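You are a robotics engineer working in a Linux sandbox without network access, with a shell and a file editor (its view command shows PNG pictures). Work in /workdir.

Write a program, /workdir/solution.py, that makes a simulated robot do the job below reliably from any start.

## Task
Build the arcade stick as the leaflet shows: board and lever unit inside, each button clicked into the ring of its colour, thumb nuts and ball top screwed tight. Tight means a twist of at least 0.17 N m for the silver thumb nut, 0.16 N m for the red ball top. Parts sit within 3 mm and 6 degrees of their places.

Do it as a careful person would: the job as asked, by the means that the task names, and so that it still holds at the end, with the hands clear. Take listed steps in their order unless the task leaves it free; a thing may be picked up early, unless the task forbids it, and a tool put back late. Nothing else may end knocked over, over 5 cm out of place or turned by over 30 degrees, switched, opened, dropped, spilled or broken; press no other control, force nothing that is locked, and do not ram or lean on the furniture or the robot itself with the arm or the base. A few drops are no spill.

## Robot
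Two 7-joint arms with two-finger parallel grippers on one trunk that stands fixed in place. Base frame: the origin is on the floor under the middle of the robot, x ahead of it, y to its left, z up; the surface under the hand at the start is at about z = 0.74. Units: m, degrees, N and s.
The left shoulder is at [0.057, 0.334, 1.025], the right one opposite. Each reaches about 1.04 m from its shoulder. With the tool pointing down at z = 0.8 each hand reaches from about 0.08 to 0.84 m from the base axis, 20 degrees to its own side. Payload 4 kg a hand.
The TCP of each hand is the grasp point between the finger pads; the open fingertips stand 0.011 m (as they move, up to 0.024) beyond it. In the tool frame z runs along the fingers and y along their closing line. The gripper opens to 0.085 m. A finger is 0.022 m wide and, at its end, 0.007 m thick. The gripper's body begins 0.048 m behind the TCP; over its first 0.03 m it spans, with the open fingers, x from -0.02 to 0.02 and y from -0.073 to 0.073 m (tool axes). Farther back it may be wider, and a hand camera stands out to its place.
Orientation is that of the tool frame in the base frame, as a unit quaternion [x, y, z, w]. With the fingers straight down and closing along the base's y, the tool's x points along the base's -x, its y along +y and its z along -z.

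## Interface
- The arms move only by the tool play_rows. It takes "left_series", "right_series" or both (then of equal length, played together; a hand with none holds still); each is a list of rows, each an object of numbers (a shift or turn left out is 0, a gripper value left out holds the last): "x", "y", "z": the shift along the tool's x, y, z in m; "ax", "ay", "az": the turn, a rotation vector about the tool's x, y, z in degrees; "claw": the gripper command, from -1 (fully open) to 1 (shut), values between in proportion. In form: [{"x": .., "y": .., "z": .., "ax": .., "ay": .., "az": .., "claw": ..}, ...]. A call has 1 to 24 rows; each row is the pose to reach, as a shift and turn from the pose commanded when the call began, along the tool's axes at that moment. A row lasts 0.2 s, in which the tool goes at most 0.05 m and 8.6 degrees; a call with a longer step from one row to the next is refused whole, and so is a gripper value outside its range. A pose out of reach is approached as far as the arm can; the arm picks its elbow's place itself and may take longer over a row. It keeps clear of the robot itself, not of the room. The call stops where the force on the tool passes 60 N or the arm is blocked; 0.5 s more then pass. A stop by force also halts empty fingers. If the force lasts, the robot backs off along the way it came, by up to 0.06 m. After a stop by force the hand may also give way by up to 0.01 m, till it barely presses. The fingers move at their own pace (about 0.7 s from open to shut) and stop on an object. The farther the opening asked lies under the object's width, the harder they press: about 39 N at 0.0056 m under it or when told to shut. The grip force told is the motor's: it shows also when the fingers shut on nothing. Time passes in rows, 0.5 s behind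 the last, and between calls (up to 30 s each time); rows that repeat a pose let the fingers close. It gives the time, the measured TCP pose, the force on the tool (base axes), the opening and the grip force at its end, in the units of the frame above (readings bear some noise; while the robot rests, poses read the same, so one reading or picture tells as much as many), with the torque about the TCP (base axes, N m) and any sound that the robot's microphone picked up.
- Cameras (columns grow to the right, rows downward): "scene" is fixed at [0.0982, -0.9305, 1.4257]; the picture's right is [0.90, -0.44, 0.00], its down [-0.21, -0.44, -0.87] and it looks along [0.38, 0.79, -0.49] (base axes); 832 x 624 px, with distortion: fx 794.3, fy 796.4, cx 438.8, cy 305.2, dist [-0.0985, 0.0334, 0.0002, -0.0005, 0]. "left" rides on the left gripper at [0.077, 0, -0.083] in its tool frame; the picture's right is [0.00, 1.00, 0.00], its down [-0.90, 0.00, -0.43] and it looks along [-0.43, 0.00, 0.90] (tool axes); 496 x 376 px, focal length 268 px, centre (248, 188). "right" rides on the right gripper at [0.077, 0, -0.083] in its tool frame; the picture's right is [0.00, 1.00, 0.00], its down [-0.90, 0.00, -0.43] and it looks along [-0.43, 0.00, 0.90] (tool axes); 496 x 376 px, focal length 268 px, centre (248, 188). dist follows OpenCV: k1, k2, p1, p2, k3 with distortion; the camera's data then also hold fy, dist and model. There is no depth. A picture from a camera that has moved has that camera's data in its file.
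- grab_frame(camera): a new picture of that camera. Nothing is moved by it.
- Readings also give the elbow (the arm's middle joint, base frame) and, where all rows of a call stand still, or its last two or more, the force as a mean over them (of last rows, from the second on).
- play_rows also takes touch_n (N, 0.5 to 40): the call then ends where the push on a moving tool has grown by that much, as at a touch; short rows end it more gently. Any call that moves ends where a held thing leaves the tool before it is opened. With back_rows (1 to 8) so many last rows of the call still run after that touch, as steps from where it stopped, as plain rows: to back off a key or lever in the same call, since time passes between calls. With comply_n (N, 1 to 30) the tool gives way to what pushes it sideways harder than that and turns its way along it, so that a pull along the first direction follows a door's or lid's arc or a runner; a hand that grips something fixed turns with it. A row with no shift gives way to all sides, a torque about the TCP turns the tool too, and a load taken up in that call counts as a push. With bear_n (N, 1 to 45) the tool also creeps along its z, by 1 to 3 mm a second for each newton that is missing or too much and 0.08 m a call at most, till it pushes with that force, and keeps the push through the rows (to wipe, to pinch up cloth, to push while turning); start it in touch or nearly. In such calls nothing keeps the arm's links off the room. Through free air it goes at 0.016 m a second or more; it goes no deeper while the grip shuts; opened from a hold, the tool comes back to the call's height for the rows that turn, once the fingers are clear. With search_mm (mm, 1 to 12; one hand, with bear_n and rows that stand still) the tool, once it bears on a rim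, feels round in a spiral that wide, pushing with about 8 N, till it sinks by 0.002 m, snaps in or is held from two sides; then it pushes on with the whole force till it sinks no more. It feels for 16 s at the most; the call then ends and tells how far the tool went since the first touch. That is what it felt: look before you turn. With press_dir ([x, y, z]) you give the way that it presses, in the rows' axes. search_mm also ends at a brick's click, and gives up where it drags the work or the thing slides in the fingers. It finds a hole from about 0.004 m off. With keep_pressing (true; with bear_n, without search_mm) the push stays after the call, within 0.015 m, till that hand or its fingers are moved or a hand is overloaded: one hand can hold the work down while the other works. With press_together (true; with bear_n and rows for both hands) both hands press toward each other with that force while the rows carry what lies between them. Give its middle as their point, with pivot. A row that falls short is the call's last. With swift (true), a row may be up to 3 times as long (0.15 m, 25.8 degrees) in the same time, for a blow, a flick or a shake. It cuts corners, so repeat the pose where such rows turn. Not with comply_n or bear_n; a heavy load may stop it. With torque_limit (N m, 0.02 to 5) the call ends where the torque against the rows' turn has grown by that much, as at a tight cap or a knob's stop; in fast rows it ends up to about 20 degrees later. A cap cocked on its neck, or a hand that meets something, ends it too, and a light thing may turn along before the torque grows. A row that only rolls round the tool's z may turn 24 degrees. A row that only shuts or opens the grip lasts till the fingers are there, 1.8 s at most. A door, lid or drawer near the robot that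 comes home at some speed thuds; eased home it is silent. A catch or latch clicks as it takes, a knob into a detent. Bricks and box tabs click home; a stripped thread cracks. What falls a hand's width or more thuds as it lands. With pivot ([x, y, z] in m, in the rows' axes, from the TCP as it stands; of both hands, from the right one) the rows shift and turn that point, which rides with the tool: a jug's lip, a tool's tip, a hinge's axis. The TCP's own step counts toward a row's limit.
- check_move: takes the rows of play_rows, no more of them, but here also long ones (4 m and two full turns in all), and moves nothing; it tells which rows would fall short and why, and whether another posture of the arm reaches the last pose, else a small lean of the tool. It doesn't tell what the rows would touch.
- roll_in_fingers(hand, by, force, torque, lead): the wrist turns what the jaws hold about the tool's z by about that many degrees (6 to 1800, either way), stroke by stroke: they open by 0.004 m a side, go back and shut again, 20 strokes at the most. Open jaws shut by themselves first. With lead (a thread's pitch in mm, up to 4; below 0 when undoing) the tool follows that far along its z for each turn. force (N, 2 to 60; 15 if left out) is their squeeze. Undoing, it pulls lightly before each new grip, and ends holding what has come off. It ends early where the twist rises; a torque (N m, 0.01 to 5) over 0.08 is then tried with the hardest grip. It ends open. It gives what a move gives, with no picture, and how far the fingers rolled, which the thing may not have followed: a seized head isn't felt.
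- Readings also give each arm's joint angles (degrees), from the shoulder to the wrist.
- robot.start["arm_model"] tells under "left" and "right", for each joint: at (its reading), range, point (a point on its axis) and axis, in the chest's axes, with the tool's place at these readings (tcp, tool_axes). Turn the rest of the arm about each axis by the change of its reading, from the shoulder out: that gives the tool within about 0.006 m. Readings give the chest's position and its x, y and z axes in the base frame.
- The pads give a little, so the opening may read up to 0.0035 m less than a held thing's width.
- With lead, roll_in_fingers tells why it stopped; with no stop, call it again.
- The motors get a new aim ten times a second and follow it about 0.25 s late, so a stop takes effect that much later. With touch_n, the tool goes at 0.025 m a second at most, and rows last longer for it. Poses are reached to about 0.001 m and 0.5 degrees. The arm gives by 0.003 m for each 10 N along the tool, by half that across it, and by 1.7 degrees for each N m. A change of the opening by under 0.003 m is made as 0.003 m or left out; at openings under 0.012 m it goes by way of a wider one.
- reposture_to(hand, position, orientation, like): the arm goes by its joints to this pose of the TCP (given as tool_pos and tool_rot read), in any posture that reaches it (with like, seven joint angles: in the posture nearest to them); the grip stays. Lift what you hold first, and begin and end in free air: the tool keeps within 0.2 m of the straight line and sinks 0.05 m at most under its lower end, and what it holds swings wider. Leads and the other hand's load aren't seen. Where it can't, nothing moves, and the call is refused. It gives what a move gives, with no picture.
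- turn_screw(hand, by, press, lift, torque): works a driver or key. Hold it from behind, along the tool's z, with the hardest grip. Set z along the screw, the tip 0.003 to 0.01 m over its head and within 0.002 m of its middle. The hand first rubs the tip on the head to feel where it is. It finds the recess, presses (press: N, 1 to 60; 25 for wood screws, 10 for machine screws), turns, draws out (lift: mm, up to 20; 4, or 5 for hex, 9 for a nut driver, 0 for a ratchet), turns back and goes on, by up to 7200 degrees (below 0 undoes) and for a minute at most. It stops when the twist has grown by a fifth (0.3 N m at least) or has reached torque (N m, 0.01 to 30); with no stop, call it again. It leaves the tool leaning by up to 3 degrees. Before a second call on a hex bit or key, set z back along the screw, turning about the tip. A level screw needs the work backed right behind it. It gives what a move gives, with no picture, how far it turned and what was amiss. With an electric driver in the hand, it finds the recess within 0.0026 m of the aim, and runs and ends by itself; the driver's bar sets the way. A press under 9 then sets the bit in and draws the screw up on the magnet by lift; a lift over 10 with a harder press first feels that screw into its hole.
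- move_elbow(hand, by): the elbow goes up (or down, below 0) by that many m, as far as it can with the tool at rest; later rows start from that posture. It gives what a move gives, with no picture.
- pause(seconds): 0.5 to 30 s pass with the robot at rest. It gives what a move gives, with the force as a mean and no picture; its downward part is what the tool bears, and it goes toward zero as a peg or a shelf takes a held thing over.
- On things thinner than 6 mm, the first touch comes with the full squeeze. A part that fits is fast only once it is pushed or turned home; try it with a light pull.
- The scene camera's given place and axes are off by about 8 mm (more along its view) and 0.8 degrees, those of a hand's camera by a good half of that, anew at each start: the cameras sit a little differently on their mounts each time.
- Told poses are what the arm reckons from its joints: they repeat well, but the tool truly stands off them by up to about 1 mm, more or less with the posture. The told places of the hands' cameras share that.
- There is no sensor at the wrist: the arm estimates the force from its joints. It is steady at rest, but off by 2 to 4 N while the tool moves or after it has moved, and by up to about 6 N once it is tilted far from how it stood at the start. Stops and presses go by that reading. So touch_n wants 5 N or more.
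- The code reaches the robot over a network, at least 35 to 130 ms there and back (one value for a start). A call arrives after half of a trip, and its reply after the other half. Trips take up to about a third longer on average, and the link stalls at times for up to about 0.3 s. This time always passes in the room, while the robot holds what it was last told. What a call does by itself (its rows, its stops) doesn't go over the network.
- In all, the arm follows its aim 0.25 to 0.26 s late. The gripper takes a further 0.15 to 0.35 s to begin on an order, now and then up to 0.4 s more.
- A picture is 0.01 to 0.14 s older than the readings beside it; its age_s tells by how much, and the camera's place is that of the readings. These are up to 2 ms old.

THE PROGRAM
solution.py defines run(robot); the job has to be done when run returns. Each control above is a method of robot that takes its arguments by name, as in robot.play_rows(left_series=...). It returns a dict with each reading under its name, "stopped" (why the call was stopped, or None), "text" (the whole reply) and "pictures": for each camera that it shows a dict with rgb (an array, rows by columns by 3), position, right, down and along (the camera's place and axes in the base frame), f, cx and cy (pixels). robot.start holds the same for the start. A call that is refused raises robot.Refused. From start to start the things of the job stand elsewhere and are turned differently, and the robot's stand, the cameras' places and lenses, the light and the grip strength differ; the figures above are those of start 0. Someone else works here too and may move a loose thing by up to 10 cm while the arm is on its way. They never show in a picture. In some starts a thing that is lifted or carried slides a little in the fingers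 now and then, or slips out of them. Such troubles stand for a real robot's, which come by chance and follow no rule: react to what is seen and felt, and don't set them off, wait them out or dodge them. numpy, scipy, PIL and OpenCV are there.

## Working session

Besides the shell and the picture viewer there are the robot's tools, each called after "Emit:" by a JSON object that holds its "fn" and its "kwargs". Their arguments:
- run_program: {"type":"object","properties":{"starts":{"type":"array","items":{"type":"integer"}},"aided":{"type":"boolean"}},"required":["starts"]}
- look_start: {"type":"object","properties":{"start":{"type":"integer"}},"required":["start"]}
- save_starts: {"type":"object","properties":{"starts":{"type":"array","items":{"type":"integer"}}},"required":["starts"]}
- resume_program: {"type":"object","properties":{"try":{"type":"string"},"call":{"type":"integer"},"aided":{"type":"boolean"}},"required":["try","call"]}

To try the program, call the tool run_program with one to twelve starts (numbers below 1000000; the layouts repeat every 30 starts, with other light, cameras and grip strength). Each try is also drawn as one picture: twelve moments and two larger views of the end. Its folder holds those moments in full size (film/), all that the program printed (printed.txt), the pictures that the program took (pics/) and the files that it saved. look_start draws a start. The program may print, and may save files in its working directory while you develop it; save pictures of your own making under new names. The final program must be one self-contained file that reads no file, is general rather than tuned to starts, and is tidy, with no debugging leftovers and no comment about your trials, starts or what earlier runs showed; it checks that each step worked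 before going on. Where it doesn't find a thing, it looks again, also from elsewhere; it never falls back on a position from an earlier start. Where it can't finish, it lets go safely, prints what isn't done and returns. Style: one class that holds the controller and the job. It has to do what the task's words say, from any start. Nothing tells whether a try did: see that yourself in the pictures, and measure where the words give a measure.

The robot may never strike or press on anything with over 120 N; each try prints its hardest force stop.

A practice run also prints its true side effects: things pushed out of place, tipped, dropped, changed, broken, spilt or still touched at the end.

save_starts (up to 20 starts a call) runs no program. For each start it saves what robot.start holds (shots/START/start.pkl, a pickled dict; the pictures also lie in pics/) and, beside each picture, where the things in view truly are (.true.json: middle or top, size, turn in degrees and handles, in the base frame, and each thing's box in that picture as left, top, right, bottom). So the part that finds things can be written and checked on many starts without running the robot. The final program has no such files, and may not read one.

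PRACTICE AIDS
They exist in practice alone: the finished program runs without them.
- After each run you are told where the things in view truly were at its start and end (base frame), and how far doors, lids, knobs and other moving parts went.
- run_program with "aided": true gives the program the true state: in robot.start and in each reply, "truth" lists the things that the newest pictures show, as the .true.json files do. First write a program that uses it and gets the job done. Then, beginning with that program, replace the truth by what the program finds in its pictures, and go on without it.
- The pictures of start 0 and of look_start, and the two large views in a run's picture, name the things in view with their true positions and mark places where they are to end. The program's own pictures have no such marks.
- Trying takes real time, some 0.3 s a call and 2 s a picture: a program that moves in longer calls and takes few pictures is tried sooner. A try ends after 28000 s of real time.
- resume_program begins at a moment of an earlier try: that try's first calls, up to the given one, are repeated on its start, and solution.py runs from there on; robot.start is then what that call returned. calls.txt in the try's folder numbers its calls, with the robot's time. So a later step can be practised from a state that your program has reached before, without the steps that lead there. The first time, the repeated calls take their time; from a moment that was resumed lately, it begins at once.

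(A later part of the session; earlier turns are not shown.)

```bash
cd /workdir && cat src/parts/c_class.py
```

```text
# ---------------------------------------------------------------------------- the controller and the job


class Builder:
    """Works with one hand at a time. Whatever goes wrong raises RuntimeError, and the step is tried again."""

    def __init__(self, robot):
        self.robot, self.readings = robot, dict(robot.start)
        self.hand = "left"
        self.aim = self.tool()
        self.mount = dict.fromkeys(SHOULDER, np.eye(4))
        self.table_tone = dict.fromkeys(SHOULDER, np.zeros(3))
        self.things = []
        self.table_top = self.workplace = self.held = self.sought = None
        self.heard_snap, self.knocks = False, 0

    # ------------------------------------------------------------------------ moving

    def reading(self, name):
        return np.array(self.readings[f"{self.hand}_{name}"])

    def tool(self):
        return frame(1000 * self.reading("tool_pos"), Rotation.from_quat(self.reading("tool_rot")).as_matrix())

    def opening(self):
        return 1000 * self.reading("gripper_width")

    def twist(self):
        return self.reading("ft_torque")[2]

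    def play(self, steps, opening=None, **options):
        """Plays steps, each a shift and a turn from the present aim, and tells whether the last was reached."""
        claw = {} if opening is None else {"claw": float(np.clip(1 - 2 * opening / FULL_OPENING, -1, 1))}
        rows = [dict(zip(("x", "y", "z", "ax", "ay", "az"), step), **claw)
                for step in np.divide(steps, (1000, 1000, 1000, 1, 1, 1)).tolist()]
        self.readings.update(self.robot.play_rows(**{f"{self.hand}_series": rows}, **options))
        self.heard_snap |= "snap" in self.readings["text"]
        self.aim = self.aim @ frame(steps[-1][:3], turn(steps[-1][3:]))
        miss = inv(self.aim) @ self.tool()
        reached = not self.readings["stopped"] and norm(origin(miss)) < 12 and norm(turn_of(miss)) < 4
        if not reached or "bear_n" in options:
            self.aim = self.tool()
        if self.held and self.opening() < self.held.grip.width - 4:
            part, self.held = self.held.part, None
            self.miss(part, "slipped out of the fingers")
        return reached

    def follow(self, poses, opening=None, **options):
        for first in range(0, len(poses), 21):
            steps = [inv(self.aim) @ pose for pose in poses[first:first + 21]]
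            if not self.play([(*origin(step), *turn_of(step)) for step in steps], opening, **options):
                return False
        return True

    def line(self, start, goal, step):
        """Poses along a straight way, on which the wrist rolls the way round that its joint allows."""
        joint = self.reading("joint angles")[6] * (1 if self.hand == "right" else -1)
        roll = winding(self.hand, goal) - joint - wrap(winding(self.hand, start) - joint)
        roll += wrap(yaw_of(goal) - yaw_of(start) - roll)
        lean = turn_of(inv(upright((0, 0, 0), roll) @ start) @ goal)
        shift = origin(goal) - origin(start)
        count = 1 + int(max(norm(shift) / step, np.hypot(roll, norm(lean)) / 8.2))
        return [frame(origin(start) + share * shift, turn([0, 0, share * roll]) @ start[:3, :3] @ turn(share * lean))
                for share in np.arange(1, count + 1) / count]

    def move(self, goal, step=30, **options):
        return self.follow(self.line(self.aim, goal, step), **options)

    def rise(self, height):
        self.move(within_reach(self.hand, raised(self.aim, height)))

    def heights_along(self, way, opening):
        """The heights at which hand and load clear everything on a way; a load is kept low for as long as it can be."""
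        points = surroundings(hand_faces(self.opening()) + finger_faces(opening or 0))[0]
        if self.held:
            outline = np.vstack(self.held.part.shape.solids) * (1, 1, 0)
            points = np.vstack([points, placed(self.held.pose, surroundings([outline])[0])])
        relief, needs = self.relief(), [way[0][2, 3], way[-1][2, 3]]
        for pose in [way[0], *self.line(way[0], way[-1], MARGIN)]:
            under = placed(pose, points)
            ground = np.maximum(on_map(relief, under), TABLE + 35)
            needs.insert(-1, pose[2, 3] + MARGIN + (ground - under[:, 2]).max())
        rows_ahead = np.linspace(0, len(way) - 1, len(needs)) - np.arange(len(way))[:, None]
        return np.max(needs - (20 if self.held else 0) * np.maximum(rows_ahead - 1.5, 0), axis=1)

    def travel(self, goal, opening=None):
        """Goes up as far as is needed, then across, then down."""
        goal = within_reach(self.hand, goal)
        across = [self.aim, *self.line(self.aim, goal, 38)]
        lifts = self.heights_along(across, opening) - [pose[2, 3] for pose in across]
        down = [raised(goal, lift) for lift in np.arange(lifts[-1], 0, -28)[1:]]
        top, *way = [within_reach(self.hand, pose) for pose in (*map(raised, across, lifts), *down, goal, goal)]
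        if norm(origin(top) - origin(self.aim)) > 3 and not self.move(top):
            way = self.line(self.aim, top, 30) + way
        if not self.follow(way, opening):
            self.knocks += bool(self.readings["stopped"])
            raise (RuntimeError if self.knocks < 2 else LookupError)(f"the {self.hand} hand was held up on its way")
        miss = inv(self.aim) @ self.tool()
        self.aim = self.aim @ frame(0.3 * origin(miss), turn(0.3 * turn_of(miss)))

    def set_fingers(self, opening):
        self.play([(0,) * 6], opening)

    def roll(self, angle, pitch=0.0, **options):
        """Rolls the wrist, clockwise seen from above, and follows a thread of that pitch."""
        shares = np.linspace(0, 1, int(abs(angle) / 24) + 2)[1:]
        return self.play(np.outer(shares, (0, 0, pitch * angle / 360, 0, 0, angle)), **options)

    def straighten_arm(self, place):
        """Gives the arm its plain posture, straight ahead with the elbow up, then takes the hand over a place."""
        ahead = pointing_down(placed(SHOULDER[self.hand], (440, 0, 25)), 180)
        self.travel(ahead, FULL_OPENING)
        self.readings.update(self.robot.reposture_to(hand=self.hand, position=(origin(ahead) / 1000).tolist(),
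                                                     orientation=[1, 0, 0, 0], like=PLAIN_POSTURE))
        self.aim = self.tool()
        self.travel(unwound(self.hand, frame((*place[:2, 3], TABLE + 230))))

    def switch_to(self, hand):
        self.hand = hand
        self.aim = self.tool()

    def use(self, hand):
        if hand != self.hand:
            self.travel(PARKED[self.hand])
            self.switch_to(hand)

    # ------------------------------------------------------------------------ looking

    def look(self):
        self.readings.update(self.robot.grab_frame(camera=self.hand))
        picture = self.readings["pictures"][self.hand]
        axes = Rotation.from_matrix(np.transpose([picture[axis] for axis in ("right", "down", "along")])).as_matrix()
        return self.calibrated(SimpleNamespace(
            rgb=picture["rgb"], image=cv2.GaussianBlur(picture["rgb"].astype(np.float32), (0, 0), 0.7),
            told=frame(1000 * np.array(picture["position"]), axes), focal=picture["f"],
            centre=np.array([picture["cx"], picture["cy"]]) - 0.5, tool=self.tool(), opening=self.opening()))

    def calibrated(self, view):
        """The view with the camera's true place, the colours, and the pixels that the hand leaves clear."""
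        view = changed(view, camera=view.told @ self.mount[self.hand],
                       masks=colour_masks(view.rgb, self.table_tone[self.hand]))
        clear = np.zeros(view.rgb.shape[:2], np.uint8)
        clear[1:-43, 1:-1] = 1
        for face in finger_faces(view.opening):
            fill(clear, project(view, placed(view.tool, np.vstack([face, face - (0, 0, 30)]))), 0)
        return changed(view, clear=cv2.erode(clear, np.ones((7, 7), np.uint8)))

    def look_from(self, poses):
        views = []
        for pose in poses:
            self.travel(pose, FULL_OPENING)
            views.append(self.look())
        return views

    def look_around(self, place, height):
        """Views of a place from three sides."""
        above = within_reach(self.hand, pointing_down((*place[:2, 3], TABLE + height), 0))
        return self.look_from([unwound(self.hand, above, roll) for roll in (-100, 0, 100)])

    def survey(self, hand, roll=0):
        self.use(hand)
        return self.look_from([pose @ upright((0, 0, 0), roll if hand == "right" else -roll) for pose in SURVEY[hand]])

    def known(self, kind):
        return max((each for each in self.things if each.kind == kind), key=lambda each: each.fitted, default=None)

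    def loose(self, *kinds):
        return [each for each in self.things if each.kind in kinds and not each.fitted]

    def wanted(self, kind):
        """How many parts of that kind are still to be fitted."""
        return sum(step[0] == kind for step in LEAFLET) - sum(each.kind == kind and each.fitted for each in self.things)

    def lacking(self, kind):
        return sum(part.quality > 0 for part in self.loose(kind)) < self.wanted(kind)

    def base(self):
        """The thing by which the assembly is located: the case, or the panel once it covers the case."""
        panel = self.known("panel")
        return panel if panel.fitted else self.known("case")

    def relief(self, part=None):
        """The map of heights without the part that is held or to be taken."""
        part = self.held.part if self.held else part
        return relief_of([each for each in self.things if each is not part])

    def update(self, moved, pose):
        """Notes a thing's pose; what is fitted together moves together."""
        change = pose @ inv(moved.pose)
        for each in self.things:
            if each is moved or each.fitted and moved.fitted:
                each.pose = change @ each.pose

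    def miss(self, part, how):
        """Gives up on where a thing is, so that it is looked for again."""
        part.quality, self.sought = 0, part.kind
        if part.kind in ROUND:
            self.things = [each for each in self.things if each is not part]
        raise RuntimeError(f"the {part.kind} {how}")

    def note_large(self, views):
        for kind in ("panel", "case", "board", "lever"):
            known = self.known(kind)
            if known and known.quality:
                continue
            fitted = known and known.fitted
            others = [each for each in self.things if each is not known and not (fitted and each.fitted)]
            foot = known.pose[2, 3] if fitted else TABLE + MODELS[kind].foot
            fit = find_large([without(view, others) for view in views], kind, foot)
            if fit and known:
                self.update(known, fit.pose)
                known.quality = fit.support
            elif fit:
                self.things.append(thing(kind, fit.pose, fit.support))

    def note_round(self, view):
        """Brings the loose round parts up to date."""
        others = [each for each in self.things if each.fallen or each.kind not in (*ROUND, "spool")]
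        for part in find_round(without(view, others)):
            rival = next((other for other in self.loose(*ROUND) if overlap(part, other)), None)
            if not rival:
                self.things.append(part)
            elif rival.kind == part.kind:
                rival.pose, rival.quality = part.pose, min(rival.quality + part.quality, 1.5)
            elif rival.quality > part.quality:
                rival.quality -= part.quality
            else:
                vars(rival).update(vars(part))

    def note_fallen(self, kind, views):
        """Looks for a lost part that may lie any way and on anything, and examines the likeliest spots from close."""
        part = kind not in ROUND and self.known(kind) or thing(kind, frame())
        shape, relief = part.shape, self.relief(part)
        others = self.loose("board", "lever", "leaflet") + [each for each in self.things if each.kind in ROUND]
        others = [each for each in others if each is not part]
        views = [confined(without(view, others), self.table_top) for view in views]
        fits = [fit_fallen(views, shape, spot, relief) for spot in likely_spots(views, shape, relief)]
        for pose in [fit.pose for fit in sorted(fits, key=evidence, reverse=True)[:3] if evidence(fit) > 0]:
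            views = [without(view, others) for view in self.look_around(pose, pose[2, 3] - TABLE + 110)]
            fit = fit_fallen(views, shape, pose, relief)
            if fit.seen > 90 and fit.support > 0.68 and (kind not in ROUND or shows_colour(views, shape, fit.pose)):
                part.pose, part.fallen = settled(views, shape, fit, relief)
                part.quality, part.examined = 2, True
                self.things = [each for each in self.things if each is not part] + [part]
                return

    def take_stock(self, views):
        if self.lacking(self.sought):
            self.note_fallen(self.sought, views)
        self.note_large(views)
        for view in views:
            self.note_round(view)

    def find(self, kind):
        """The next loose part of that kind; where none is known, both hands search the table from other sides."""
        searches = [(hand, roll) for roll in (0, 170, 85) for hand in ("left", "right")]
        while not any(part.quality for part in self.loose(kind)):
            if not searches:
                raise LookupError(f"no {kind} is to be seen")
            self.sought = kind
            self.take_stock(self.survey(*searches.pop(0)))
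        surest = sorted(self.loose(kind), key=lambda part: -part.quality)[:self.wanted(kind)]
        return min(surest, key=lambda part: (not part.fallen, apart(part.pose, SHOULDER["left"])))

    def recognise(self, part, view):
        """Makes sure of a round part's kind and place; one that is in glare or was examined need not show."""
        kind, part.quality = part.kind, 0.05 * (part.examined or dazzled(view, part.pose))
        self.note_round(view)
        if not part.quality:
            self.miss(part, "is not where it was")
        if part.kind != kind:
            raise RuntimeError(f"what seemed a {kind} is a {part.kind}")

    def confirm(self, each, view, freedom):
        """Corrects a thing's pose from a close view."""
        small = each.kind in ROUND
        fit = fit_edges([view], each.shape, each.pose, freedom, self.relief(each if small or each.fallen else None),
                        NEAR if small else FAR)
        if fit.seen < 15 or fit.support < (0.4 if small else 0.5) - 0.15 * dazzled(view, each.pose):
            self.miss(each, "is not where it was")
        self.update(each, fit.pose)

    def measure_hold(self):
        """Finds how the part sits in the fingers, and returns the view."""
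        held, view = self.held, self.look()
        freedom, reaches = ((2, 2, 0, 0, 0, 0), NEAR) if held.part.kind in ROUND else ((2, 1, 1, 1, 3, 1), MIDDLING)
< truncated lines 290-438 >
...  part = self.held.part
        if part.fallen and part.kind != "panel":
            self.set_aside()
        else:
            self.set_down([part.pose, *self.free_spots(part.pose)])

    def bring_over(self, part):
        """Moves a part to a free spot, with the nearer hand if it can; one that lies hemmed in is taken by its ends."""
        ways = [(range(0, 61, 5), part.shape.far_grips)]
        if toppled(part):
            length = part.shape.hull[:, 2].max()
            ways = [(sorted(range(-165, 195, 5), key=lambda lean: abs(lean - 15)), None),
                    ([90], [grip(length - 1, length / 2, 5, roll=90)])]
        for way, hand in product(ways, sorted(SHOULDER, key=lambda hand: apart(part.pose, SHOULDER[hand]))):
            if self.grasp_for(hand, part, *way):
                self.use(hand)
                self.take_hold(part, *way)
                return self.set_aside()
        self.miss(part, "lies where neither hand can take it")

    def turn_over(self, board):
        """Passes a board that lies upside down from the left hand to the right, which sets it down right way up."""
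        grips = [grip(45, 6, 4, x, yaw=yaw) for x in (-14, 14, -28, 28) for yaw in (0, 180)]
        self.use("left")
        self.take_hold(board, [180], grips)
        self.travel(pointing_down((480, 50, 960), 90))
        self.travel(pointing_down((480, 0, 960), 90, 90))
        self.measure_hold()
        first, self.held = self.held, None
        board.pose = self.tool() @ first.pose
        second = grip(45, 6, 4, -14 * np.sign(first.grip.point[0]), yaw=first.grip.yaw + 180)
        tool = gripping(board.pose, second)
        self.switch_to("right")
        self.travel(tool @ frame((0, 0, -80)), second.opening)
        self.move(tool, 10)
        self.set_fingers(0)
        self.switch_to("left")
        self.set_fingers(second.opening)
        self.move(self.aim @ frame((0, 0, -150)))
        self.straighten_arm(PARKED["left"])
        self.use("right")
        self.held = changed(first, grip=second, pose=inv(self.tool()) @ board.pose)
        self.set_down([spot @ upright((0, 0, 0), yaw) for spot in self.free_spots(board.pose) for yaw in (0, 90, 180)])
        board.fallen = False
        self.straighten_arm(PARKED["right"])

    def slide_panel(self, shift, grips):
        """Slides the panel by its holes, and the case along with it once it is on."""
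        panel = self.known("panel")
        self.use("left")
        self.take_hold(panel, [0], grips)
        self.move(shifted(self.aim, shift * (1, 1, 0)), 4)
        self.let_go(shifted(panel.pose, (origin(self.tool() @ self.held.pose) - origin(panel.pose)) * (1, 1, 0)))
        self.travel(raised(self.aim, 60), FULL_OPENING)
        self.confirm(panel, self.look(), (5, 5, 0, 0, 0, 3))

    def uncover(self, part):
        """Slides the panel away from a part that it overhangs, by two holes that stay between the bars of its rest."""
        rest, panel = self.known("rest").pose, self.find("panel")
        end = np.sign(origin(inv(rest) @ part.pose)[0])
        deep, shallow = panel.shape.grips
        holes = changed(deep, depth=6, point=(31, 0.5, 2.5) if end > 0 else deep.point)
        self.slide_panel(placed(rest, (-55 * end, 0, 0)) - origin(panel.pose), [holes, shallow])
        self.take_stock(self.look_around(rest @ frame((130 * end, 0, 0)), 150))

    def fetch(self, kind):
        part = self.find(kind)
        leans = range(0, part.shape.lean + 1, 5)
        if toppled(part) or kind in (*ROUND, "lever") and not self.grasp_for("left", part, leans):
            self.bring_over(part)
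        elif tilt_of(part.pose) > 90:
            self.turn_over(part)
        self.use("left")
        self.take_hold(part, leans)
        return part

    # ------------------------------------------------------------------------ fitting

    def ease_in(self, tool, depth, sway):
        """Lowers the held part to the tool pose; that depth before it, a spiral feels for the entry."""
        self.move(raised(tool, depth + 15))
        if not self.move(raised(tool, depth - 1), 4, touch_n=8):
            return False
        count = int(18 * sway)
        spiral = [shifted(tool, placed(upright((0, 0, depth - 1 - 1.5 * k / count), 57 * k),
                                       (sway * np.sin(np.pi * k / count), 0, 0))) for k in range(1, count + 1)]
        self.follow(spiral, touch_n=7)
        return self.move(raised(self.aim, tool[2, 3] - self.aim[2, 3]), 3, touch_n=7)

    def pull_clear(self, depth):
        """Draws the held part out with a light pull; a part that has caught in its place is left there."""
        start = self.aim
        clear = self.move(raised(start, depth + 5), 5, touch_n=10)
        if not clear:
            self.move(start, 3, touch_n=7)
        return clear

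    def insert(self, carrier, offset):
        """Brings the held part into its place on the carrier, down to where it can be let go or screwed."""
        held, shape = self.held, self.held.part.shape
        option = self.placing(carrier.pose @ raised(frame(offset), shape.release))
        if not option:
            raise RuntimeError(f"there is no room to fit the {held.part.kind}")
        place = raised(frame(offset), shape.release) @ option.spin
        depth = shape.entry - shape.release - option.spin[2, 3]
        for aside in [(0, 0, 0), *circle(0.8, 0, count=4)[[2, 0, 1, 3]]]:
            self.travel(raised(carrier.pose @ place @ inv(held.pose), depth + 42))
            view = self.check_hold()
            if held.part.kind != "panel":
                view = without(view, [changed(held.part, pose=view.tool @ held.pose)])
                self.confirm(self.base(), view, (2, 2, 0.3, 0, 0, 0.5))
            reached = self.ease_in(shifted(carrier.pose @ place @ inv(held.pose), aside), depth, shape.sway)
            if held.part.kind not in ROUND:
                self.measure_hold()
            outline = placed(inv(carrier.pose @ place) @ self.tool() @ held.pose, shape.solids[0] * (1, 1, 0))
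            if outline[:, 2].max() < (depth - 2 if reached else 2) or not self.pull_clear(depth):
                return
        self.miss(self.base(), f"does not take the {held.part.kind}")

    def check_seat(self, part, seat):
        """Looks whether a part that was let go lies in its seat."""
        self.travel(raised(self.aim, 40), FULL_OPENING)
        view = self.look()
        fit = fit_edges([view], part.shape, seat, (2, 2, 2, 3, 3, 2), self.relief(), FAR)
        error = inv(seat) @ fit.pose
        if fit.support < 0.5:
            self.miss(part, "is not in its seat")
        if norm(origin(error)) > 2.5 or norm(turn_of(error)) > 3.5:
            part.pose, part.fallen = fit.pose, True
            raise RuntimeError(f"the {part.kind} is not down in its seat")
        part.pose = upright((*fit.pose[:2, 3], seat[2, 3]), yaw_of(fit.pose))

    def place(self, kind, carrier, offset):
        """Fetches a part and fits it; a threaded one that has caught on its stud already is only screwed on."""
        self.heard_snap = False
        part = self.fetch(kind)
        if not part.shape.pitch or apart(part.pose, carrier.pose @ frame(offset)) > 2:
            self.insert(carrier, offset)
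        seat = upright(placed(carrier.pose, offset), yaw_of(self.aim @ self.held.pose))
        if part.shape.pitch:
            part.pose, self.held = seat, None
            self.screw_tight(part)
        else:
            self.let_go(seat)
        if kind not in ROUND:
            self.check_seat(part, seat)
        part.fitted, part.fallen = True, False
        return part

    def screw_tight(self, part):
        """Turns the part down stroke by stroke till it binds, then on in small steps till the twist is ample."""
        grip, pitch = part.shape.grips[0], part.shape.pitch
        slack, idle, sunk = grip.width + 8, [], 0.0
        for _ in range(24):
            before = winding(self.hand, self.aim)
            free = self.roll(before + 155, pitch, torque_limit=0.35)
            sunk += (before - winding(self.hand, self.aim)) * pitch / 360
            seated = not free and sunk > LEAST_THREAD
            self.set_fingers(slack)
            idle.append(self.twist())
            self.roll(-min(155 - winding(self.hand, self.aim), 110 if seated else 360))
            idle.append(self.twist())
            self.close_on(part, grip)
            surplus = 0
            for _ in range(12 if seated else 0):
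                self.roll(8)
                surplus = max(0, surplus + self.twist() - np.mean(idle) - TIGHT)
                if surplus > 0.45:
                    self.set_fingers(slack)
                    self.rise(40)
                    return
        raise LookupError(f"the {part.kind} does not get tight")

    def click_in(self, button):
        """Presses the button with the shut fingers till it is heard to snap home."""
        over = pointing_down(placed(button.pose, (0, 0, 34 + tip_reach(0))), yaw_of(self.aim))
        for force in (35, 45, 45):
            self.travel(over, 0)
            self.play([(0,) * 6] * 8, bear_n=force)
            self.move(raised(over, 20))
            if self.heard_snap:
                return
        raise LookupError(f"the {button.kind} does not click in")

    def draw_case_near(self):
        """Slides the case to the workplace, where every stud is in reach, after clearing the way."""
        case = self.known("case")
        way = apart(case.pose, self.workplace)
        if way < 8:
            return
        for part in self.loose(*ROUND):
            now, then = (norm(np.maximum(abs(origin(inv(pose) @ part.pose))[:2] - (140, 95), 0))
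                         for pose in (case.pose, self.workplace))
            if then < min(now, 28) and part.kind != "washer":
                self.bring_over(part)
        self.slide_panel((origin(self.workplace) - origin(case.pose)) * (way + 5) / way, MODELS["panel"].grips[:1])

    # ------------------------------------------------------------------------ the job

    def calibrate(self, hand):
        """Surveys the hand's side of the table, and learns from it the colour cast and the place of its camera."""
        views = self.survey(hand)
        self.table_tone[hand], self.mount[hand] = table_tone_of(views), mount_from_pads(views)
        return [self.calibrated(view) for view in views]

    def calibrate_on_panel(self, views):
        """Finds the panel, and from three views of it how the left camera is turned on its mount."""
        shape = MODELS["panel"]
        for roll in (170, 85, 0):
            for _, pose in match_patches(views, shape, TABLE + shape.foot, 0.2)[:1]:
                views = views + self.look_around(pose, 125)
                fit = fit_edges(views, shape, pose, (5, 5, 0, 0, 0, 2), None, (12, 8, *MIDDLING), (2, 2, 2, 1, 1, 1))
                if fit.support > 0.5:
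                    self.mount["left"] = self.mount["left"] @ fit.mount
                    self.things += [thing("panel", fit.pose, fit.support), thing("rest", raised(fit.pose, -shape.foot))]
                    return [self.calibrated(view) for view in views]
            views = self.survey("left", roll)
        raise LookupError("no panel is to be seen")

    def get_bearings(self):
        for hand in ("right", "left"):
            self.switch_to(hand)
            if self.reading("joint angles")[1] < 0:  # a shoulder that is bent over backward soon meets its limit
                self.straighten_arm(self.aim)
        right = self.calibrate("right")
        left = self.calibrate_on_panel(self.calibrate("left"))
        self.note_large(left)
        for roll in (170, 85):
            if not self.known("case"):
                self.note_large(self.survey("left", roll))
        case = self.known("case")
        if not case:
            raise LookupError("no case is to be seen")
        views = [without(view, self.things) for view in right + left]
        self.things += find_leaflet(views, case.pose)[:1]
        table = np.uint8((from_above(views, "table", TABLE, 1) > 0) | (self.relief() > TABLE))
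        self.table_top = cv2.morphologyEx(cv2.medianBlur(table, 9), cv2.MORPH_CLOSE, np.ones((61, 61), np.uint8)) > 0
        for view in views:
            self.note_round(view)
        self.things.append(thing("spool", frame((*self.find("washer").pose[:2, 3], TABLE))))
        stud = max((case.pose @ frame((*stud, 0)) for stud in STUDS), key=lambda pose: apart(pose, SHOULDER["left"]))
        far = apart(stud, SHOULDER["left"])
        haul = max(0, min(far - 685, 45), far - 712)
        self.workplace = shifted(case.pose, (origin(SHOULDER["left"]) - origin(stud)) * (1, 1, 0) * haul / far)

    def persist(self, action, *arguments):
        """Does an action; after trouble it puts back what is held, looks around and comes again from another side."""
        scene = None
        for attempt in range(10):
            try:
                if self.held:
                    self.put_back()
                if scene is not None:
                    self.take_stock(self.look_around(scene, 200))
                    self.travel(unwound(self.hand, self.aim, 100 * np.cos(2 * attempt)))
                return action(*arguments)
            except RuntimeError as trouble:
                print(f"Trying again: {trouble}.")
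                scene = self.tool()
        raise LookupError("the trouble does not pass")

    def do_step(self, kind, carrier, offset):
        if kind == "board":
            board = self.known("board")
            if not board or not self.grasp_for("left", board, [0]):
                self.persist(self.uncover, board or self.known("case"))
        part = self.persist(self.place, kind, self.known(carrier), offset)
        if kind.endswith("button"):
            self.persist(self.click_in, part)
        elif kind == "panel":
            self.persist(self.draw_case_near)

    def withdraw(self):
        """Puts back what is held, or else lowers it where it is; then lets go and takes the hand clear."""
        with suppress(RuntimeError, LookupError, self.robot.Refused):
            if self.held:
                self.put_back()
        with suppress(RuntimeError, LookupError, self.robot.Refused):
            if self.held:
                self.move(raised(self.aim, TABLE - self.aim[2, 3]), 5, touch_n=7)
                self.held = None
            self.set_fingers(self.opening() + 8)
            self.travel(PARKED[self.hand])

    def build(self):
        steps = list(LEAFLET)
        try:
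            self.get_bearings()
            while steps:
                self.do_step(*steps[0])
                del steps[0]
            print("The arcade stick is built.")
        except (RuntimeError, LookupError, self.robot.Refused) as trouble:
            print(f"Stopped: {trouble}. Not done: {', '.join(step[0] for step in steps)}.")
        self.withdraw()


def run(robot):
    Builder(robot).build()
```

```bash
cd /workdir && cat mk.sh dev/ed.py && ls runs | tail -5 && ls src dev | head -150
```

```text
#!/bin/bash
# mk.sh final | mk.sh dev "extra python"
cd /workdir; cat src/parts/a_geometry.py > /tmp/s.py; echo >> /tmp/s.py; cat src/parts/b_vision.py src/parts/c_class.py >> /tmp/s.py
if [ "$1" = dev ]; then cat dev/tail.py >> /tmp/s.py; echo "$2" >> /tmp/s.py; fi
python -m py_compile /tmp/s.py && cp /tmp/s.py solution.py; wc -l solution.py
F={k:f'/workdir/src/parts/{n}.py' for k,n in dict(a='a_geometry',b='b_vision',c='c_class').items()}
def rep(k,old,new):
    s=open(F[k]).read(); assert s.count(old)==1,(s.count(old),old[:80]); open(F[k],'w').write(s.replace(old,new))
def fn(k,name,new):
    "replace a whole def by name"
    import re
    s=open(F[k]).read(); m=re.search(rf'^( *)def {name}\(',s,re.M); ind=m.group(1)
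    e=re.compile(rf'\n\n+(?= {{0,{len(ind)}}}\S)').search(s,m.end()); end=e.start() if e else len(s.rstrip())
    open(F[k],'w').write(s[:m.start()]+new.strip('\n')+s[end:] if new.strip() else s[:m.start()]+s[e.end():])
055_start330
055_start331
055_start332
055_start333
055_start334
dev:
R.pkl
__pycache__
base.py
c1.py
case0.npy
close.pkl
crop.py
drop.py
drop2.py
drop3.py
e1.py
e10.py
e11.py
e12.py
e13.py
e14.py
e15.py
e16.py
e17.py
e18.py
e19.py
e2.py
e20.py
e21.py
e22.py
e23.py
e24.py
e25.py
e26.py
e27.py
e28.py
e29.py
e3.py
e30.py
e31.py
e32.py
e33.py
e34.py
e35.py
e36.py
e37.py
e38.py
e39.py
e4.py
e40.py
e41.py
e42.py
e43.py
e44.py
e45.py
e46.py
e5.py
e6.py
e7.py
e8.py
e9.py
ed.py
ends.py
fit0.py
h.py
lib.py
m1.py
m2.py
m3.py
m4.py
m5.py
mount0.npy
mounts19.pkl
old_a.py
old_b.py
screws.py
show.py
t1.py
t10.py
t11.py
t12.py
t13.py
t14.py
t15.py
t16.py
t17.py
t18.py
t19.py
t2.py
t20.py
t21.py
t22.py
t23.py
t24.py
t25.py
t26.py
t27.py
t28.py
t29.py
t3.py
t30.py
t31.py
t32.py
t33.py
t34.py
t35.py
t36.py
t37.py
t38.py
t39.py
t4.py
t40.py
t41.py
t42.py
t43.py
t44.py
t45.py
t46.py
t47.py
t48.py
t49.py
t5.py
t50.py
t51.py
t52.py
t53.py
t54.py
t55.py
t56.py
t6.py
t60.py
t61.py
t62.py
t63.py
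t64.py
t7.py
t8.py
t9.py
tail.py
view.py

src:
motion_test.py
parts
parts_025
parts_040
parts_042
parts_045
parts_047
parts_053
parts_055
survey_test.py
```

```bash
cd /workdir && sed -n 286,442p src/parts/c_class.py
```

```text
        """Finds how the part sits in the fingers, and returns the view."""
        held, view = self.held, self.look()
        freedom, reaches = ((2, 2, 0, 0, 0, 0), NEAR) if held.part.kind in ROUND else ((2, 1, 1, 1, 3, 1), MIDDLING)
        fit = fit_edges([changed(view, camera=inv(view.tool) @ view.camera)], held.part.shape, held.pose, freedom,
                        None, reaches)
        if fit.support < 0.4:
            raise RuntimeError(f"the {held.part.kind} sits askew in the fingers")
        held.pose = fit.pose
        return view

    def check_hold(self):
        """Follows a large part that has slid in the fingers; a round part has to sit as it did. Returns the view."""
        held, before = self.held, self.held.pose
        view = self.measure_hold()
        if held.part.kind in ROUND:
            if apart(held.pose, before) > 1.5:
                raise RuntimeError(f"the {held.part.kind} slid in the fingers")
            held.pose = (held.pose + before) / 2
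        return view

    # ------------------------------------------------------------------------ handling

    def choose(self, hand, options, part):
        """Of options with a tool pose, an opening and a cost, the workable one that leaves the hand most room."""
        relief, hands, scored = self.relief(part), {}, []
        for option in options:
            tool = option.tool
            if not workable(hand, tool) or abs(tool[2, 1]) > 0.6:
                continue
            if option.opening not in hands:
                hands[option.opening] = surroundings(hand_faces(option.opening))
            points, gaps = hands[option.opening]
            points = placed(tool, points)
            touched = gaps[on_map(relief, points) > points[:, 2]]
            room = touched.min(initial=MARGIN)
            effort = (max(stretch(hand, raised(tool, 30)) - EASY_REACH, 0) / 5 + 30 * abs(tool[2, 1])
                      + abs(winding(hand, tool) - winding(hand, self.aim)) / 150)
            if room > 0:
                scored.append((room - len(touched) / 200 - effort - option.cost, option))
        return max(scored, key=lambda pair: pair[0], default=(0, None))[1]

    def grasp_for(self, hand, part, leans, grips=None):
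        """The best way to take a part, or None; leans are those of the hand against the part, best first."""
        small, grips = part.kind in ROUND, grips or part.shape.grips
        narrow = [changed(grip, opening=(grip.opening + grip.width) / 2, cost=grip.cost + 6) for grip in grips]
        floor = on_map(relief_of([self.known("panel")]), origin(part.pose)) if small and part.fallen else TABLE
        options = [SimpleNamespace(tool=gripping(part.pose, grip, yaw, lean, floor), opening=grip.opening,
                                   cost=grip.cost + 2.5 * rank, grip=grip, lean=lean)
                   for grip in grips + narrow * part.fallen for rank, lean in enumerate(leans)
                   for yaw in range(0, 360, 10 if small else 360)]
        return self.choose(hand, options, part)

    def close_on(self, part, grip):
        self.set_fingers(0)
        if abs(self.opening() - grip.width) > 3:
            self.set_fingers(grip.opening)
            self.miss(part, "did not come between the fingers as it should")

    def take_hold(self, part, leans, grips=None):
        """Looks at the part from high and from close above, then closes the fingers on it."""
        kind = part.kind
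        for height in (100, 35):
            grasp = self.grasp_for(self.hand, part, leans, grips)
            if not grasp:
                raise RuntimeError(f"there is no room to take the {kind}")
            self.travel(backed_off(grasp.tool, height), grasp.opening)
            view, relative = self.look(), inv(part.pose) @ grasp.tool
            if kind in ROUND and height == 100 and not part.fallen:
                self.recognise(part, view)
            else:
                self.confirm(part, view, (4, 4, 0, 0, 0, 0 if kind in ROUND else 2))
            if kind == "board" and height == 100:
                part.pose = right_way_round(view, part.pose, self.relief(part))
        tool = part.pose @ relative
        self.move(within_reach(self.hand, backed_off(tool, 28)))
        if not self.move(tool, 5, touch_n=8):
            self.miss(part, "could not be reached, as the fingers met something")
        self.close_on(part, grasp.grip)
        self.held = SimpleNamespace(part=part, grip=grasp.grip, lean=grasp.lean, pose=inv(self.tool()) @ part.pose)
        if kind in ROUND and on_map(self.relief(), placed(tool, (44, 0, -30))) > part.pose[2, 3] + 30:
            self.rise(45)
        self.measure_hold()
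        if kind != "panel" and not self.known("panel").fitted and part.pose[2, 3] < TABLE + REST_HEIGHT:
            self.draw_out()

    def draw_out(self):
        """Draws the held part along the table by the shortest way, till nothing overhangs it."""
        part = self.held.part
        outline = placed(part.pose, edges(part.shape.solids[0])[:, :3])
        if on_map(room_in(relief_of([self.known("panel")]) == TABLE), outline).min() < 5:
            room = room_in(self.relief() == TABLE)
            shifts = np.vstack([circle(length, 2) for length in range(5, 80, 5)])
            shift = max(shifts, key=lambda shift: min(on_map(room, outline + shift).min(), 8))
            self.move(shifted(self.aim, shift), 5, touch_n=8)
            part.pose = shifted(part.pose, shift * (1, 1, 0))

    def let_go(self, pose):
        held, self.held = self.held, None
        self.update(held.part, pose)
        self.set_fingers(held.grip.opening - 5)
        self.rise(40)

    def placing(self, place):
        """The turn and lift over a place with which the hand has room to let go of its part there, or None.

        The camera is best on the side of the assembly's middle, where it sees most of it.
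        """
        options = []
        for yaw, lift in product(range(0, 360, self.held.part.shape.symmetry or 10), (0, 2, 4)):
            spin = upright((0, 0, lift), yaw)
            tool = place @ spin @ inv(self.held.pose)
            cost = 3 * lift + np.clip(apart(tool @ frame((77, 0, 0)), self.base().pose), 140, 200) / 20
            options.append(SimpleNamespace(tool=tool, opening=self.held.grip.opening - 5, cost=cost, spin=spin))
        return self.choose(self.hand, options, self.held.part)

    def set_down(self, places):
        """Sets the held part down at the first of these places that leaves the hand room."""
        for place in places:
            option = self.placing(raised(place, 1))
            if option:
                place = place @ upright((0, 0, 0), yaw_of(option.spin))
                tool = place @ inv(self.held.pose)
                self.travel(raised(tool, 40))
                self.move(raised(tool, 0.7), 5, touch_n=7)
                return self.let_go(place)
        raise RuntimeError(f"there is no room to set the {self.held.part.kind} down")

    def free_spots(self, near):
        """Roomy places on the table, best first, that both the left hand and the hand at work reach with ease."""
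        taken = np.maximum(self.relief(), relief_of([thing("case", self.workplace)])) > TABLE
        spots = block(*(MAP_CORNER[k] + np.arange(0, MAP_SIZE[k], 5) for k in (0, 1)), [TABLE])
        room = on_map(room_in(self.table_top & ~taken), spots) - size_of(self.held.part.shape)
        score = np.minimum(room, 38) - norm(spots - origin(near), axis=1) / 30 - 1000 * (room < 10)
        for hand in ("left", self.hand):
            score -= np.maximum(norm((spots - origin(SHOULDER[hand]))[:, :2], axis=1) + 15 - EASY_REACH, 0)
        return [frame(spot) for spot in spots[np.argsort(-score)[:3000:30]]]

    def set_aside(self):
        """Sets the held part down on a free spot; a toppled one is tipped up as far as the hand can lean."""
        held, part = self.held, self.held.part
        if toppled(part):
            tool = pointing_down((0, 0, 0), 0, 0 if held.grip.roll else np.clip(held.lean, -30, 60))
            hull = placed(tool @ held.pose, np.vstack([part.shape.hull, (0, 0, 0)]))
            held.pose = inv(tool) @ frame((*hull.mean(axis=0)[:2], hull[:, 2].min()))
        self.set_down(self.free_spots(part.pose))
        if abs(lean_of(self.aim)) > 20:
            self.straighten_arm(part.pose)
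        if part.fallen:
            self.miss(part, "had fallen and was set down anew")

    def put_back(self):
        part = self.held.part
        if part.fallen and part.kind != "panel":
            self.set_aside()
        else:
            self.set_down([part.pose, *self.free_spots(part.pose)])
```

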